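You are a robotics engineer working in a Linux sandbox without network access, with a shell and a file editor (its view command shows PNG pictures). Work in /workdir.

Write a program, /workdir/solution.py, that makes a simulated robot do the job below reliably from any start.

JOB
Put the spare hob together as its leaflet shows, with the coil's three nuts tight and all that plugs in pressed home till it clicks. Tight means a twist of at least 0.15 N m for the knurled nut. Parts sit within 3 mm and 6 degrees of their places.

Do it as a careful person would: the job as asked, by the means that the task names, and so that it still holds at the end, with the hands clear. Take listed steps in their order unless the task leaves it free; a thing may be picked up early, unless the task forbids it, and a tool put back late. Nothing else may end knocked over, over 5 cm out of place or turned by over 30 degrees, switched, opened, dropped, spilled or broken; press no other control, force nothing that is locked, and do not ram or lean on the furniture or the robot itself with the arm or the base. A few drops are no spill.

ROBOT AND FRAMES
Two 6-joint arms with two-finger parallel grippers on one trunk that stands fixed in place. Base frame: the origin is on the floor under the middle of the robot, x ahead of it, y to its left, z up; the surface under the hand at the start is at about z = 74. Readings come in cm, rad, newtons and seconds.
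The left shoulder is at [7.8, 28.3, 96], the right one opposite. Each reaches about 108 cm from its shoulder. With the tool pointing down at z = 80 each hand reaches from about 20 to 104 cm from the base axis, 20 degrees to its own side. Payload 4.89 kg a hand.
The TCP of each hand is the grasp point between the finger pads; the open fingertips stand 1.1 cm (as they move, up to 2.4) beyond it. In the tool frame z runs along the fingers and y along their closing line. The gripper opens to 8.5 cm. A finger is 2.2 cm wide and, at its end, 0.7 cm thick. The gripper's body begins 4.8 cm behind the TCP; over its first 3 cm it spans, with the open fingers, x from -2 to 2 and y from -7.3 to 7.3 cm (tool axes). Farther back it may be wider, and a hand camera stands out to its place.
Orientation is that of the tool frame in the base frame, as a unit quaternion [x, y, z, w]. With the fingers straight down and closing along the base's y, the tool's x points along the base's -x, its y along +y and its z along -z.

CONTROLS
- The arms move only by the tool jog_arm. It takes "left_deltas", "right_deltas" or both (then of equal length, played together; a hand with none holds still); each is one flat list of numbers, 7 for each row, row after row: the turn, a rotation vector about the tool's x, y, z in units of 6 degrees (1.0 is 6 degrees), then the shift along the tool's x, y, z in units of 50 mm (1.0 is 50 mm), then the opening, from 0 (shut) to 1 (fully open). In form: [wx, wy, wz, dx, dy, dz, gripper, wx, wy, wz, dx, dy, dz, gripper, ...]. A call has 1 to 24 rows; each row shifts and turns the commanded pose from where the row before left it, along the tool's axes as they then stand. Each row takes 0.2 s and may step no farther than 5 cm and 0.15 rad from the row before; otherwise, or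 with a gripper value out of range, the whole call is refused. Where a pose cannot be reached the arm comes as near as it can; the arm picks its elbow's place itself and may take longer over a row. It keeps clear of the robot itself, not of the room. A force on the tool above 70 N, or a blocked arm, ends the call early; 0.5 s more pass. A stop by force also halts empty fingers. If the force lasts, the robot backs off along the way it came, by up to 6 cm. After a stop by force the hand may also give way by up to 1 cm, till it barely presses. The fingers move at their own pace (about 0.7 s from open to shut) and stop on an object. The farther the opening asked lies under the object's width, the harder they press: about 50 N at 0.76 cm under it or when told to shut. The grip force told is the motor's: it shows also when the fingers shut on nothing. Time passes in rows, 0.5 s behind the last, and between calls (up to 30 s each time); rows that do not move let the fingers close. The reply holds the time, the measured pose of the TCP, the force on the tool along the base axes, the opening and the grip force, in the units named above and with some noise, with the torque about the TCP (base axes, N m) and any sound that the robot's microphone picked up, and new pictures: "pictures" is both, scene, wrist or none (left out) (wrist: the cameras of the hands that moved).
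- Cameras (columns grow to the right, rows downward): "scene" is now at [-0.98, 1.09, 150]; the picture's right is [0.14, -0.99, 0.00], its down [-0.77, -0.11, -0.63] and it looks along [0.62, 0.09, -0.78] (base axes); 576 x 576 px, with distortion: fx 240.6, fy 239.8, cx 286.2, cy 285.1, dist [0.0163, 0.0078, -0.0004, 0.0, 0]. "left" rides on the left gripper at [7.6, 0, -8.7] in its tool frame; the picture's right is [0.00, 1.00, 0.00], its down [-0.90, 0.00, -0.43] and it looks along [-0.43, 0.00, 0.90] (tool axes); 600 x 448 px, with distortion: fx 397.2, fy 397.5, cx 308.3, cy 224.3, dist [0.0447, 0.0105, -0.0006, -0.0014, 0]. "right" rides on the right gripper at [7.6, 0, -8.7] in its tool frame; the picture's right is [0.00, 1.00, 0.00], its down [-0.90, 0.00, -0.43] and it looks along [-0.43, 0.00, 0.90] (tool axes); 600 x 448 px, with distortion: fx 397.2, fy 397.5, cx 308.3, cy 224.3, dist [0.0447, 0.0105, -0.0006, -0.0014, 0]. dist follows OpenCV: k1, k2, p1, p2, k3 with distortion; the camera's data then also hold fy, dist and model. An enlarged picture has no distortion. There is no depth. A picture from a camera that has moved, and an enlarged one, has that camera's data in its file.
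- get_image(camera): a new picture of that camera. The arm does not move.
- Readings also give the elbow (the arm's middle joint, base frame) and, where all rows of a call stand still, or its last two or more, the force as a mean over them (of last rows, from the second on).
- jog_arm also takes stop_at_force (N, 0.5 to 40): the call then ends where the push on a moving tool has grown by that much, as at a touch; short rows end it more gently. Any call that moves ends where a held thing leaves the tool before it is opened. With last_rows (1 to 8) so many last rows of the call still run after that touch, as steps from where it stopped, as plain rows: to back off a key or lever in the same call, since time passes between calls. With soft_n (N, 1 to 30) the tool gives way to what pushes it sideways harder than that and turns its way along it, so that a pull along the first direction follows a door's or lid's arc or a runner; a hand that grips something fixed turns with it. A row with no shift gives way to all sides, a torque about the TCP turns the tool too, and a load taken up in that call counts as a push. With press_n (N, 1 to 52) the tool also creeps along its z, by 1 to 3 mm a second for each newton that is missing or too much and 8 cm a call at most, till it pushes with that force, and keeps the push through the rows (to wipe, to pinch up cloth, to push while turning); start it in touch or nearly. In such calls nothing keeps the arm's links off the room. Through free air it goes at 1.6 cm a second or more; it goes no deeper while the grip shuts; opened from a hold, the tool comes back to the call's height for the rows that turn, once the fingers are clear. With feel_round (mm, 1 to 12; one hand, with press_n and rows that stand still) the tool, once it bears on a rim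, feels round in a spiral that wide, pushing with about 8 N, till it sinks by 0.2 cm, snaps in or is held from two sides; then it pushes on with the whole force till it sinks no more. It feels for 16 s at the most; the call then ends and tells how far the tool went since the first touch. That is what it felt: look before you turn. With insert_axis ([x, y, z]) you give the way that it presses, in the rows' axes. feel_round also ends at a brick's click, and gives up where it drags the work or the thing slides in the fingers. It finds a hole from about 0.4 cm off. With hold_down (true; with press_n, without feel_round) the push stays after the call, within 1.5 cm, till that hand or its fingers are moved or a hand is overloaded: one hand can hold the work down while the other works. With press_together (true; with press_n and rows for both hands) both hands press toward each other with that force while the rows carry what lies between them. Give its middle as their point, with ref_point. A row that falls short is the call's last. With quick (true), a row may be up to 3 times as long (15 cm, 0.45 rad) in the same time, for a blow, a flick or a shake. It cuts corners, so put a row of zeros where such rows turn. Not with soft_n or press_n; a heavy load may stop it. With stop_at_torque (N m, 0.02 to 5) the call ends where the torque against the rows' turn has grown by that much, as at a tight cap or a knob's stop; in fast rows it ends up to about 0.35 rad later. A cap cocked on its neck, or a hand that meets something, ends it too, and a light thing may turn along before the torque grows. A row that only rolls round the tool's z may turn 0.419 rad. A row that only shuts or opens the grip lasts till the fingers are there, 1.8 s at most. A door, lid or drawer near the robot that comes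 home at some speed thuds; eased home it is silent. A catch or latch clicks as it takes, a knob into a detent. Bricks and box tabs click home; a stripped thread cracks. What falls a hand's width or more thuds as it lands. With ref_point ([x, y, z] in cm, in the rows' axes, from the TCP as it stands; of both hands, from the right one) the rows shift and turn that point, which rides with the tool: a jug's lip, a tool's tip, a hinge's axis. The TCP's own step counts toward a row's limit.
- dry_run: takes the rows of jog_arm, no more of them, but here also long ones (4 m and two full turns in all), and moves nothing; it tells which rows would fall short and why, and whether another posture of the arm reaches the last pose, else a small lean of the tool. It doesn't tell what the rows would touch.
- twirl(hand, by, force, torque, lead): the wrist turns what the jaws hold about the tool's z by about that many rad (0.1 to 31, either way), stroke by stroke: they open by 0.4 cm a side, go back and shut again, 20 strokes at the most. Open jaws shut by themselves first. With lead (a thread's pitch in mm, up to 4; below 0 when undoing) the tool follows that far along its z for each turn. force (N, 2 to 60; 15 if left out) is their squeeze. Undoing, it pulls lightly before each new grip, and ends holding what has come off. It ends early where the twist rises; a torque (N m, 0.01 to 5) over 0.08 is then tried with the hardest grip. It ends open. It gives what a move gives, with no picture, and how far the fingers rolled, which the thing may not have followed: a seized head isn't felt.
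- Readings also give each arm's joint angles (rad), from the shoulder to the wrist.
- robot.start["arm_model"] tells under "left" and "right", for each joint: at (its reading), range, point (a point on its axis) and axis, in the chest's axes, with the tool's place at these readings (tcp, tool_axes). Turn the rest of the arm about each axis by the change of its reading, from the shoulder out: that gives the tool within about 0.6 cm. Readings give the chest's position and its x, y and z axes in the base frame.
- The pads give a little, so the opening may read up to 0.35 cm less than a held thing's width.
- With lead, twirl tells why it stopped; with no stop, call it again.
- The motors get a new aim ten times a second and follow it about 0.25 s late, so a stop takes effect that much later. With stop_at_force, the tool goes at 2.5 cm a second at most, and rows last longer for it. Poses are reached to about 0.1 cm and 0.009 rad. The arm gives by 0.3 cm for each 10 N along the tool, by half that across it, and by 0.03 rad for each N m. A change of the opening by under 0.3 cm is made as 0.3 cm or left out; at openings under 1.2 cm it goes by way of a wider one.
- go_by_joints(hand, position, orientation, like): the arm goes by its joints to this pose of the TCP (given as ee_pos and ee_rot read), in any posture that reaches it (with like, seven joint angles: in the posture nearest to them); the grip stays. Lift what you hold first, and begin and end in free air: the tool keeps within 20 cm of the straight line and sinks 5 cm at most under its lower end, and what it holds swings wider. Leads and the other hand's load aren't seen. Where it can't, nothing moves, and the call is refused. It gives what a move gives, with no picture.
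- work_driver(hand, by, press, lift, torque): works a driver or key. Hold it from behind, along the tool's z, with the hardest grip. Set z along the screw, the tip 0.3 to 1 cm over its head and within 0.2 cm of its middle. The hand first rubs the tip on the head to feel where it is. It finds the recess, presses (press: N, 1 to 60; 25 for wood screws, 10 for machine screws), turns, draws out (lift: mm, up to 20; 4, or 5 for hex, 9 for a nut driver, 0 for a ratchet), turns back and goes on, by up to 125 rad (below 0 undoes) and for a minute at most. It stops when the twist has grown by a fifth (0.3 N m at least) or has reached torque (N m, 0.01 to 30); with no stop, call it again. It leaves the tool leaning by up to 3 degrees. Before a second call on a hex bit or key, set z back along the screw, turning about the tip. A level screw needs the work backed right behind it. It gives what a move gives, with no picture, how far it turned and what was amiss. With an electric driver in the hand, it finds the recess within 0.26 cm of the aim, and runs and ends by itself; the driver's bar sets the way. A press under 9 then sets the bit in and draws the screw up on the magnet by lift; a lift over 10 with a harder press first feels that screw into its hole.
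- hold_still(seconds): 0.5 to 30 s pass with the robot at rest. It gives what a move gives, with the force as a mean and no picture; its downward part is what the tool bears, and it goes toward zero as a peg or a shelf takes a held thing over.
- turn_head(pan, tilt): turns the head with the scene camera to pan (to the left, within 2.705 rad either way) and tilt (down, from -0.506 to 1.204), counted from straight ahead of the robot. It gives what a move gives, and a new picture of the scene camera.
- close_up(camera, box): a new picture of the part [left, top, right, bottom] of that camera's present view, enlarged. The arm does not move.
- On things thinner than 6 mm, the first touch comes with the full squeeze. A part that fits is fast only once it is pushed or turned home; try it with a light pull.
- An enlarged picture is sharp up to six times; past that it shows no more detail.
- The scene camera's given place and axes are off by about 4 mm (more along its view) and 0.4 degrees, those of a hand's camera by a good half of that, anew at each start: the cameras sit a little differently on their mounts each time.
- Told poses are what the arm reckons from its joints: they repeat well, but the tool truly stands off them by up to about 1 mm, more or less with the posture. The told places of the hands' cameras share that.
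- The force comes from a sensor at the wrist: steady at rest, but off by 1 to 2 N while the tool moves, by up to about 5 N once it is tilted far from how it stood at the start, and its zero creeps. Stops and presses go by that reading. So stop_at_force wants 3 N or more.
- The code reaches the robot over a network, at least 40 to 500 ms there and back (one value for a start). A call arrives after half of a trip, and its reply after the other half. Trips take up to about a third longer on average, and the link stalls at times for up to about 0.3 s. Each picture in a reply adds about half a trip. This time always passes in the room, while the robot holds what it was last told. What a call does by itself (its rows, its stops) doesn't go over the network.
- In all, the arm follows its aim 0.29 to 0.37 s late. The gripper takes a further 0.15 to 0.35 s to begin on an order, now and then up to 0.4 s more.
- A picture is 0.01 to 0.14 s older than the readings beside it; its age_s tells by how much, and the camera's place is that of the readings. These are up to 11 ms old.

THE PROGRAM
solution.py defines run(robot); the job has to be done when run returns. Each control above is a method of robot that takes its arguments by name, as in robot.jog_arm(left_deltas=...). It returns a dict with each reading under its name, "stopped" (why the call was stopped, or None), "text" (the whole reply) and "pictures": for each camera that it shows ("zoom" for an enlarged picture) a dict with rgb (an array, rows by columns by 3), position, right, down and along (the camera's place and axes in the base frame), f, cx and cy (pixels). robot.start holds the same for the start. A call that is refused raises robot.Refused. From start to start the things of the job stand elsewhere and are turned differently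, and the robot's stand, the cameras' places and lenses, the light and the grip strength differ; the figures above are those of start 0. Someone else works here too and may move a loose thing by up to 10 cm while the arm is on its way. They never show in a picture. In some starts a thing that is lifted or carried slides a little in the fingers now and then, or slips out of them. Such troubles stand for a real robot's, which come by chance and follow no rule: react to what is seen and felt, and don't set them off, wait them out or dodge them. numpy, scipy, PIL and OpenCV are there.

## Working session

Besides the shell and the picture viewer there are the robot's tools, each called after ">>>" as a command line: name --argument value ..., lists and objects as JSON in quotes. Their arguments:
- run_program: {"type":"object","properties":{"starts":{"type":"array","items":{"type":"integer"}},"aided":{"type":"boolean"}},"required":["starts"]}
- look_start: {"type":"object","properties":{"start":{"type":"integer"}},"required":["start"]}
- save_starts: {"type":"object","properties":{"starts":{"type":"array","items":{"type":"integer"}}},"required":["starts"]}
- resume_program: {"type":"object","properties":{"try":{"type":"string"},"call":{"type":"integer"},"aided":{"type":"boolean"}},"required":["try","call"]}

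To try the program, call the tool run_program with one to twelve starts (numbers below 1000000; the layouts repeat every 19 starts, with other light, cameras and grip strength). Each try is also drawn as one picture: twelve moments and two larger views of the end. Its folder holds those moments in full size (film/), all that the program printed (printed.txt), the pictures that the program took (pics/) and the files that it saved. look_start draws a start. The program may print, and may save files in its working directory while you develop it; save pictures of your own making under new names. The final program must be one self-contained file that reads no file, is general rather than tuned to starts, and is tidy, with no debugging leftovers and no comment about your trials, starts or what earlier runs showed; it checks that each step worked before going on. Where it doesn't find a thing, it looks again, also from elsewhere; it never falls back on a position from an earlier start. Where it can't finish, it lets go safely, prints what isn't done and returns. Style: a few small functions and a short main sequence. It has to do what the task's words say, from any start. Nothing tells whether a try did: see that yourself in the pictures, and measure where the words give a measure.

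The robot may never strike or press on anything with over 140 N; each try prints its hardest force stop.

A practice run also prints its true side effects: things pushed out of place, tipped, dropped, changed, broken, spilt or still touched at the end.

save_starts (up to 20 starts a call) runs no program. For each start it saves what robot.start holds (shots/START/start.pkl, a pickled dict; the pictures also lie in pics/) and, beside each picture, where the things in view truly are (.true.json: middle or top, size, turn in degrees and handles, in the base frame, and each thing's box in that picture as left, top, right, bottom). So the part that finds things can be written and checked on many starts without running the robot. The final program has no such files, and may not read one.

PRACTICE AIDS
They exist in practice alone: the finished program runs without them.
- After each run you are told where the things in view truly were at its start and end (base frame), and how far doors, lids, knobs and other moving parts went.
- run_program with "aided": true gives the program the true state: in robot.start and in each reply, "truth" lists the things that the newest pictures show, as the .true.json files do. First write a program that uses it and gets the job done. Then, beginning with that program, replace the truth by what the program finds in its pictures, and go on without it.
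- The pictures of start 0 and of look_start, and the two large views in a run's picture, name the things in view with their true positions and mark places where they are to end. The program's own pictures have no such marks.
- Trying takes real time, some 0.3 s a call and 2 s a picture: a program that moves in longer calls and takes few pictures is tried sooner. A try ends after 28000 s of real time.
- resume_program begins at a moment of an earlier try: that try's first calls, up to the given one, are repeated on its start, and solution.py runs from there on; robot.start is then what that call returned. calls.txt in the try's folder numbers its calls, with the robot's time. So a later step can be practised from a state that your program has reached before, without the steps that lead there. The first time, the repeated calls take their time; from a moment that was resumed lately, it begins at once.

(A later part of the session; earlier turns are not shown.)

>>> run_program --starts '[73,74,75,76,77,78,79,80,81,82]'

```text
start 73: the program ran to its end; ended at 1656 s after 720 calls; force stops 0; side effects: none; picture: runs/046_start73/film.png
truly, at the start (base frame, cm): fan middle [92.9, -18.1, 74.7], turned 28.0 degrees; heat sink middle [60.8, -12.6, 75.2], turned 175.0 degrees; copper choke middle [66.0, -6.7, 74.7], turned 151.0 degrees; copper coil middle [77.2, -9.1, 74.9], turned -92.0 degrees; white spacer middle [89.3, -27.0, 75.4], turned 178.0 degrees; white spacer middle [64.8, -21.4, 75.4], turned -93.0 degrees; white spacer middle [68.1, -35.5, 75.4], turned -149.0 degrees; glass-topped cover middle [70.2, 37.7, 77.7], turned 178.0 degrees; black capacitor middle [51.4, 21.5, 74.8], turned 59.0 degrees; black capacitor middle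 [52.6, -14.9, 74.8], turned -24.0 degrees; blue relay middle [83.4, 17.8, 74.9], turned 157.0 degrees; yellow filter middle [75.4, -21.2, 74.6], turned 3.0 degrees; fuse middle [55.8, 47.8, 75.2], turned -90.0 degrees; control board middle [45.9, 5.0, 75.2], turned -14.0 degrees; knurled nut middle [60.6, -23.5, 74.7], turned 40.0 degrees; knurled nut middle [70.2, -30.8, 74.7], turned -166.0 degrees
truly, at the end (base frame, cm): copper coil middle [70.5, 13.3, 78.7], turned -90.0 degrees; glass-topped cover middle [67.0, 13.3, 78.6], turned -90.0 degrees; black capacitor middle [68.1, 7.3, 76.2], turned -90.0 degrees; blue relay middle [72.7, 13.3, 76.1], turned 90.0 degrees; fuse middle [64.0, 13.2, 76.5], turned 90.0 degrees; control board middle [58.4, 13.3, 78.6], turned -90.0 degrees; hob knob middle [58.4, 9.3, 81.7], turned -151.0 degrees; red fibre washer middle [55.0, -45.7, 74.4], turned -90.0 degrees; red fibre washer middle [55.0, -40.2, 74.4], turned -90.0 degrees; mill drawer middle [58.2, -53.2, 75.9], turned -90.0 degrees; small thumb nut middle [61.0, -45.7, 74.7], turned -90.0 degrees; small thumb nut middle [61.0, -40.2, 74.7], turned -90.0 degrees
The hob is put together.

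start 74: the program ran to its end; ended at 1586 s after 703 calls; force stops 0; side effects: none; picture: runs/046_start74/film.png
truly, at the start (base frame, cm): fan middle [98.1, -7.1, 74.7], turned 84.0 degrees; heat sink middle [52.7, -7.7, 75.2], turned 100.0 degrees; copper choke middle [47.1, 20.1, 74.7], turned 19.0 degrees; copper coil middle [83.6, 6.1, 74.9], turned -91.0 degrees; white spacer middle [62.6, 8.6, 75.4], turned 1.0 degrees; white spacer middle [72.3, 14.4, 75.4], turned -141.0 degrees; white spacer middle [59.0, 7.4, 75.4], turned -57.0 degrees; glass-topped cover middle [78.5, 57.7, 77.7], turned -172.0 degrees; black capacitor middle [65.7, 1.0, 74.8], turned -178.0 degrees; black capacitor middle [77.6, -6.8, 74.8], turned 94.0 degrees; blue relay middle [63.5, -4.0, 74.9], turned -52.0 degrees; yellow filter middle [61.3, -12.7, 74.6], turned -155.0 degrees; fuse middle [60.8, 62.8, 75.2], turned -90.0 degrees; control board middle [47.4, 49.7, 75.2], turned 68.0 degrees; knurled nut middle [73.1, -11.8, 74.7], turned 7.0 degrees; knurled nut middle [58.1, 1.3, 74.7], turned -12.0 degrees
truly, at the end (base frame, cm): copper choke middle [73.4, 34.4, 75.8], turned -50.0 degrees; copper coil middle [75.3, 28.4, 78.7], turned -90.0 degrees; white spacer middle [69.7, 35.9, 76.5], turned 3.0 degrees; white spacer middle [69.7, 20.8, 76.5], turned -140.0 degrees; glass-topped cover middle [72.0, 28.4, 78.6], turned -90.0 degrees; fuse middle [68.9, 28.4, 76.5], turned -90.0 degrees; control board middle [63.3, 28.4, 78.6], turned -90.0 degrees; knurled nut middle [69.7, 35.9, 79.0], turned -131.0 degrees; hob knob middle [63.3, 24.4, 81.7], turned 59.0 degrees; mill drawer middle [63.2, -38.2, 75.9], turned -90.0 degrees; red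 fibre washer middle [60.0, -30.7, 74.4], turned -90.0 degrees
The hob is put together.

start 75: the program ran to its end; ended at 204 s after 162 calls; force stops 0; side effects: none; picture: runs/046_start75/film.png
truly, at the start (base frame, cm): fan middle [81.5, -16.1, 74.7], turned -9.0 degrees; heat sink middle [71.4, -4.3, 75.2], turned 50.0 degrees; copper choke middle [74.4, -25.3, 74.7], turned 132.0 degrees; copper coil middle [94.9, -13.3, 74.9], turned -102.0 degrees; white spacer middle [61.6, -10.2, 75.4], turned 146.0 degrees; white spacer middle [63.4, -25.3, 75.4], turned -125.0 degrees; white spacer middle [93.5, -28.0, 75.4], turned -9.0 degrees; glass-topped cover middle [94.3, 39.3, 77.7], turned -5.0 degrees; black capacitor middle [81.9, -28.3, 74.8], turned 165.0 degrees; black capacitor middle [59.7, -4.4, 74.8], turned -76.0 degrees; blue relay middle [66.4, 19.5, 74.9], turned 163.0 degrees; yellow filter middle [75.7, -19.9, 74.6], turned -89.0 degrees; fuse middle [75.8, 47.8, 75.2], turned -90.0 degrees; control board middle [67.5, 40.9, 75.2], turned 86.0 degrees; knurled nut middle [65.5, 6.2, 74.7], turned -110.0 degrees; knurled nut middle [64.4, 13.0, 74.7], turned -32.0 degrees
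truly, at the end (base frame, cm): fan middle [81.5, -16.1, 74.7], turned -9.0 degrees; heat sink middle [71.4, -4.3, 75.2], turned 50.0 degrees; copper choke middle [74.4, -25.3, 74.7], turned 132.0 degrees; copper coil middle [94.9, -13.3, 74.9], turned -102.0 degrees; white spacer middle [61.6, -10.2, 75.4], turned 146.0 degrees; white spacer middle [63.4, -25.3, 75.4], turned -125.0 degrees; white spacer middle [93.5, -28.0, 75.4], turned -9.0 degrees; glass-topped cover middle [94.3, 39.3, 77.7], turned -5.0 degrees; black capacitor middle [81.9, -28.3, 74.8], turned 165.0 degrees; black capacitor middle [59.7, -4.4, 74.8], turned -76.0 degrees; blue relay middle [66.4, 19.5, 74.9], turned 163.0 degrees; yellow filter middle [75.7, -19.9, 74.6], turned -89.0 degrees; fuse middle [75.8, 47.8, 75.2], turned -90.0 degrees; control board middle [67.5, 40.9, 75.2], turned 86.0 degrees; knurled nut middle [65.5, 6.2, 74.7], turned -110.0 degrees; knurled nut middle [64.4, 13.0, 74.7], turned -32.0 degrees
Stopped: the hands cannot get the base to its place. Not put in: choke, heat sink, fan, filter, relay, capacitor, capacitor, control board, fuse, spacer, spacer, spacer, coil, nut, nut, nut, red cap, cover, knob.

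start 76: the program ran to its end; ended at 1445 s after 705 calls; force stops 1, the hardest at 70 N; side effects: none; picture: runs/046_start76/film.png
truly, at the start (base frame, cm): fan middle [67.8, -12.7, 74.7], turned 96.0 degrees; heat sink middle [92.6, -28.7, 75.2], turned -175.0 degrees; copper choke middle [47.6, 14.1, 74.7], turned -77.0 degrees; copper coil middle [82.4, -9.9, 74.9], turned -99.0 degrees; white spacer middle [50.2, -20.1, 75.4], turned -115.0 degrees; white spacer middle [84.5, -32.2, 75.4], turned -63.0 degrees; white spacer middle [82.5, -25.7, 75.4], turned 78.0 degrees; glass-topped cover middle [75.9, 46.7, 77.7], turned 87.0 degrees; black capacitor middle [87.8, 19.0, 74.8], turned 105.0 degrees; black capacitor middle [69.9, -23.6, 74.8], turned 40.0 degrees; blue relay middle [48.4, -26.1, 74.9], turned -9.0 degrees; yellow filter middle [49.8, -30.4, 74.6], turned 62.0 degrees; fuse middle [60.8, 47.8, 75.2], turned -90.0 degrees; control board middle [45.6, 25.2, 75.2], turned 45.0 degrees; knurled nut middle [59.7, -5.0, 74.7], turned -84.0 degrees; knurled nut middle [45.5, -8.3, 74.7], turned -143.0 degrees
truly, at the end (base frame, cm): copper choke middle [73.6, 19.3, 75.8], turned -164.0 degrees; copper coil middle [75.4, 13.3, 78.7], turned -90.0 degrees; glass-topped cover middle [71.9, 13.3, 78.6], turned -91.0 degrees; black capacitor middle [76.5, 7.3, 76.2], turned 90.0 degrees; fuse middle [69.0, 13.4, 76.5], turned -90.0 degrees; control board middle [63.4, 13.3, 78.6], turned -90.0 degrees; knurled nut middle [69.8, 20.8, 79.0], turned -8.0 degrees; hob knob middle [63.3, 9.3, 81.7], turned 91.0 degrees; red fibre washer middle [60.0, -45.7, 74.4], turned -90.0 degrees; red fibre washer middle [60.0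, -40.2, 74.4], turned -90.0 degrees; mill drawer middle [63.2, -53.2, 75.9], turned -90.0 degrees
The hob is put together.

start 77: the program ran to its end; ended at 2001 s after 833 calls; force stops 0; side effects: none; picture: runs/046_start77/film.png
truly, at the start (base frame, cm): fan middle [87.2, -20.9, 74.7], turned 0.0 degrees; heat sink middle [77.4, -15.5, 75.2], turned 72.0 degrees; copper choke middle [67.3, 15.2, 74.7], turned -35.0 degrees; copper coil middle [99.5, -8.6, 74.9], turned -92.0 degrees; white spacer middle [60.6, -2.5, 75.4], turned -32.0 degrees; white spacer middle [77.0, -6.7, 75.4], turned 137.0 degrees; white spacer middle [81.9, -8.5, 75.4], turned -12.0 degrees; glass-topped cover middle [94.5, 38.3, 77.7], turned 2.0 degrees; black capacitor middle [68.9, -32.3, 74.8], turned -123.0 degrees; black capacitor middle [86.4, -10.2, 74.8], turned 162.0 degrees; blue relay middle [68.1, -22.0, 74.9], turned -160.0 degrees; yellow filter middle [81.1, -25.3, 74.6], turned 168.0 degrees; fuse middle [75.8, 47.8, 75.2], turned -90.0 degrees; control board middle [68.3, 3.7, 75.2], turned -88.0 degrees; knurled nut middle [74.7, -25.5, 74.7], turned -105.0 degrees; knurled nut middle [65.6, -14.6, 74.7], turned -96.0 degrees
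truly, at the end (base frame, cm): heat sink middle [87.3, 5.2, 76.3], turned -90.0 degrees; copper choke middle [80.1, 16.6, 75.8], turned -52.0 degrees; copper coil middle [81.9, 10.6, 78.7], turned -89.0 degrees; white spacer middle [88.4, 10.7, 76.5], turned -38.0 degrees; white spacer middle [76.4, 3.1, 76.5], turned 126.0 degrees; glass-topped cover middle [78.5, 10.7, 78.6], turned -89.0 degrees; fuse middle [75.5, 10.7, 76.5], turned -89.0 degrees; control board middle [69.9, 10.6, 78.6], turned -90.0 degrees; hob knob middle [69.9, 6.6, 81.7], turned -90.0 degrees
Trying again: the fan is not where it was.
Trying again: something slipped out of the left hand.
The hob is put together.

start 78: the program ran to its end; ended at 1825 s after 758 calls; force stops 0; side effects: none; picture: runs/046_start78/film.png
truly, at the start (base frame, cm): fan middle [83.9, -24.9, 74.7], turned -72.0 degrees; heat sink middle [84.5, -32.2, 75.2], turned 161.0 degrees; copper choke middle [56.1, 6.1, 74.7], turned 156.0 degrees; copper coil middle [87.9, -8.0, 74.9], turned -80.0 degrees; white spacer middle [72.5, -0.2, 75.4], turned 146.0 degrees; white spacer middle [59.7, -40.8, 75.4], turned -163.0 degrees; white spacer middle [72.5, -14.0, 75.4], turned -27.0 degrees; glass-topped cover middle [82.4, 43.1, 77.7], turned -109.0 degrees; black capacitor middle [54.8, -12.2, 74.8], turned 48.0 degrees; black capacitor middle [69.3, -8.4, 74.8], turned -21.0 degrees; blue relay middle [94.8, -24.5, 74.9], turned 57.0 degrees; yellow filter middle [64.4, -13.8, 74.6], turned -17.0 degrees; fuse middle [65.8, 47.8, 75.2], turned -90.0 degrees; control board middle [50.7, 20.1, 75.2], turned -81.0 degrees; knurled nut middle [63.9, -21.7, 74.7], turned 165.0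 degrees; knurled nut middle [70.8, -19.6, 74.7], turned -176.0 degrees
truly, at the end (base frame, cm): copper choke middle [78.2, 19.8, 75.8], turned 105.0 degrees; copper coil middle [80.1, 13.8, 78.7], turned -89.0 degrees; white spacer middle [74.2, 21.2, 76.5], turned 141.0 degrees; glass-topped cover middle [76.7, 13.7, 78.6], turned -89.0 degrees; fuse middle [73.7, 13.8, 76.5], turned -89.0 degrees; control board middle [68.1, 13.6, 78.6], turned -89.0 degrees; hob knob middle [68.2, 9.6, 81.7], turned 78.0 degrees
Trying again: something slipped out of the left hand.
Trying again: something slipped out of the left hand.
Trying again: something slipped out of the left hand.
The hob is put together.

start 79: the program ran to its end; ended at 1519 s after 704 calls; force stops 0; side effects: none; picture: runs/046_start79/film.png
truly, at the start (base frame, cm): fan middle [84.8, 6.7, 74.7], turned -75.0 degrees; heat sink middle [61.1, -7.3, 75.2], turned 145.0 degrees; copper choke middle [67.7, -34.8, 74.7], turned -7.0 degrees; copper coil middle [75.8, -12.2, 74.9], turned -96.0 degrees; white spacer middle [57.0, -15.0, 75.4], turned -111.0 degrees; white spacer middle [50.7, 1.2, 75.4], turned 125.0 degrees; white spacer middle [50.7, 17.0, 75.4], turned -53.0 degrees; glass-topped cover middle [73.3, 36.2, 77.7], turned 91.0 degrees; black capacitor middle [89.6, -17.7, 74.8], turned -41.0 degrees; black capacitor middle [55.7, -25.5, 74.8], turned -159.0 degrees; blue relay middle [41.3, -37.4, 74.9], turned -121.0 degrees; yellow filter middle [46.9, -19.7, 74.6], turned 41.0 degrees; fuse middle [55.8, 47.8, 75.2], turned -90.0 degrees; control board middle [62.8, 54.7, 75.2], turned 157.0 degrees; knurled nut middle [52.9, -12.5, 74.7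], turned 143.0 degrees; knurled nut middle [60.5, -23.8, 74.7], turned -148.0 degrees
truly, at the end (base frame, cm): fan middle [74.4, 19.4, 75.8], turned -90.0 degrees; heat sink middle [75.7, 7.6, 76.3], turned -90.0 degrees; copper coil middle [70.4, 13.2, 78.7], turned -90.0 degrees; white spacer middle [76.9, 13.2, 76.5], turned 125.0 degrees; white spacer middle [64.7, 5.7, 76.5], turned -53.0 degrees; glass-topped cover middle [66.9, 13.2, 78.6], turned -90.0 degrees; fuse middle [63.9, 13.3, 76.5], turned -90.0 degrees; control board middle [58.3, 13.3, 78.6], turned -90.0 degrees; hob knob middle [58.3, 9.3, 81.7], turned -66.0 degrees; red fibre washer middle [55.0, -45.7, 74.4], turned -90.0 degrees; red fibre washer middle [55.0, -40.2, 74.4], turned -90.0 degrees; mill drawer middle [58.2, -53.2, 75.9], turned -90.0 degrees; small thumb nut middle [61.0, -45.7, 74.7], turned -90.0 degrees; small thumb nut middle [61.0, -40.2, 74.7], turned -90.0 degrees
Trying again: the filter is not where it was.
The hob is put together.

start 80: the program ran to its end; ended at 1734 s after 800 calls; force stops 0; side effects: none; picture: runs/046_start80/film.png
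truly, at the start (base frame, cm): fan middle [73.0, -9.9, 74.7], turned 122.0 degrees; heat sink middle [80.1, -33.3, 75.2], turned 68.0 degrees; copper choke middle [62.5, -7.3, 74.7], turned 111.0 degrees; copper coil middle [88.5, -7.8, 74.9], turned -95.0 degrees; white spacer middle [59.2, 10.3, 75.4], turned 168.0 degrees; white spacer middle [75.3, -1.4, 75.4], turned 132.0 degrees; white spacer middle [62.4, -26.3, 75.4], turned 34.0 degrees; glass-topped cover middle [78.9, 43.3, 77.7], turned -175.0 degrees; black capacitor middle [84.0, -21.3, 74.8], turned 158.0 degrees; black capacitor middle [67.2, -20.2, 74.8], turned -18.0 degrees; blue relay middle [66.2, -12.6, 74.9], turned -95.0 degrees; yellow filter middle [48.1, -24.9, 74.6], turned -92.0 degrees; fuse middle [65.8, 47.8, 75.2], turned -90.0 degrees; control board middle [47.9, 34.7, 75.2], turned 164.0 degrees; knurled nut middle [103.0, -18.5, 74.7], turned 38.0 degrees; knurled nut middle [54.2, 17.5, 74.7], turned 46.0 degrees
truly, at the end (base frame, cm): fan middle [84.4, 19.6, 75.8], turned 90.0 degrees; copper choke middle [78.6, 19.5, 75.8], turned 21.0 degrees; copper coil middle [80.4, 13.4, 78.7], turned -90.0 degrees; white spacer middle [74.8, 5.8, 76.5], turned 174.0 degrees; white spacer middle [86.9, 13.4, 76.5], turned 145.0 degrees; glass-topped cover middle [76.9, 13.5, 78.6], turned -90.0 degrees; fuse middle [74.0, 13.5, 76.5], turned -90.0 degrees; control board middle [68.4, 13.4, 78.6], turned -90.0 degrees; knurled nut middle [74.8, 5.9, 79.0], turned -125.0 degrees; hob knob middle [68.4, 9.4, 81.7], turned 80.0 degrees
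Trying again: the choke is not where it was.
Trying again: something slipped out of the left hand.
Trying again: something slipped out of the left hand.
The hob is put together.

start 81: the program ran to its end; ended at 1409 s after 704 calls; force stops 0; side effects: none; picture: runs/046_start81/film.png
truly, at the start (base frame, cm): fan middle [91.2, -29.5, 74.7], turned 104.0 degrees; heat sink middle [40.9, -26.5, 75.2], turned 94.0 degrees; copper choke middle [62.8, -19.3, 74.7], turned 110.0 degrees; copper coil middle [78.3, -8.6, 74.9], turned -93.0 degrees; white spacer middle [70.5, -27.4, 75.4], turned -69.0 degrees; white spacer middle [43.3, -12.3, 75.4], turned 62.0 degrees; white spacer middle [50.1, 6.4, 75.4], turned 91.0 degrees; glass-topped cover middle [72.9, 44.6, 77.7], turned -91.0 degrees; black capacitor middle [65.2, -3.8, 74.8], turned 13.0 degrees; black capacitor middle [69.0, -34.4, 74.8], turned -75.0 degrees; blue relay middle [51.9, 2.2, 74.9], turned -36.0 degrees; yellow filter middle [59.9, -12.1, 74.6], turned 141.0 degrees; fuse middle [55.8, 47.8, 75.2], turned -90.0 degrees; control board middle [41.1, 17.5, 75.2], turned -57.0 degrees; knurled nut middle [66.4, 28.2, 74.7], turned 16.0 degrees; knurled nut middle [82.1, 23.3, 74.7], turned -105.0 degrees
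truly, at the end (base frame, cm): copper coil middle [70.3, 13.4, 78.7], turned -90.0 degrees; white spacer middle [64.7, 20.9, 76.5], turned 85.0 degrees; glass-topped cover middle [67.0, 13.3, 78.6], turned -90.0 degrees; black capacitor middle [71.4, 7.3, 76.2], turned -90.0 degrees; blue relay middle [72.6, 13.3, 76.0], turned 90.0 degrees; fuse middle [63.9, 13.3, 76.5], turned 90.0 degrees; control board middle [58.3, 13.4, 78.6], turned -90.0 degrees; knurled nut middle [76.8, 13.3, 79.0], turned 3.0 degrees; knurled nut middle [64.7, 5.9, 79.0], turned -126.0 degrees; knurled nut middle [64.8, 20.9, 79.0], turned -64.0 degrees; hob knob middle [58.3, 9.4, 81.7], turned -76.0 degrees; red fibre washer middle [55.0, -45.7, 74.4], turned -90.0 degrees; red fibre washer middle [55.0, -40.2, 74.4], turned -90.0 degrees; mill drawer middle [58.2, -53.2, 75.9], turned -90.0 degrees; small thumb nut middle [61.0, -45.7, 74.7], turned -90.0 degrees; small thumb nut middle [61.0, -40.2, 74.7], turned -90.0 degrees
Trying again: something slipped out of the left hand.
Trying again: something slipped out of the left hand.
The hob is put together.

start 82: the program ran to its end; ended at 1066 s after 679 calls; force stops 0; side effects: none; picture: runs/046_start82/film.png
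truly, at the start (base frame, cm): fan middle [73.7, -19.7, 74.7], turned -148.0 degrees; heat sink middle [65.6, -28.8, 75.2], turned -7.0 degrees; copper choke middle [53.5, 18.2, 74.7], turned -96.0 degrees; copper coil middle [88.5, -12.2, 74.9], turned -91.0 degrees; white spacer middle [76.4, -10.0, 75.4], turned 12.0 degrees; white spacer middle [46.4, -32.8, 75.4], turned 82.0 degrees; white spacer middle [65.8, 0.2, 75.4], turned 130.0 degrees; glass-topped cover middle [82.6, 43.6, 77.7], turned -106.0 degrees; black capacitor middle [55.4, -11.1, 74.8], turned 142.0 degrees; black capacitor middle [53.5, -0.7, 74.8], turned -10.0 degrees; blue relay middle [59.3, -2.9, 74.9], turned -38.0 degrees; yellow filter middle [73.7, -35.1, 74.6], turned -112.0 degrees; fuse middle [65.8, 47.8, 75.2], turned -90.0 degrees; control board middle [59.6, 43.5, 75.2], turned 60.0 degrees; knurled nut middle [57.5, 9.9, 74.7], turned -118.0 degrees; knurled nut middle [84.6, -23.9, 74.7], turned -171.0 degrees
truly, at the end (base frame, cm): fan middle [84.4, 19.4, 75.8], turned 180.0 degrees; heat sink middle [85.8, 7.6, 76.3], turned -90.0 degrees; copper choke middle [78.6, 19.2, 75.8], turned -173.0 degrees; copper coil middle [80.3, 13.2, 79.1], turned -90.0 degrees; white spacer middle [74.7, 5.8, 76.5], turned 3.0 degrees; white spacer middle [74.8, 20.7, 76.5], turned 78.0 degrees; white spacer middle [86.9, 13.2, 76.5], turned 135.0 degrees; glass-topped cover middle [82.6, 43.6, 77.7], turned -106.0 degrees; black capacitor middle [81.5, 7.3, 76.2], turned 90.0 degrees; black capacitor middle [78.0, 7.3, 76.2], turned -90.0 degrees; blue relay middle [82.6, 13.2, 76.0], turned 90.0 degrees; fuse middle [74.0, 13.3, 76.6], turned -90.0 degrees; control board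 middle [68.4, 13.3, 78.6], turned -90.0 degrees; knurled nut middle [86.9, 13.2, 79.4], turned -106.0 degrees; knurled nut middle [84.6, -23.9, 74.7], turned -171.0 degrees; knurled nut middle [99.3, -19.1, 74.7], turned -163.0 degrees
Trying again: the coil does not sit right.
Stopped: a nut binds before it is down. Not put in: nut, nut, nut, red cap, cover, knob.
```

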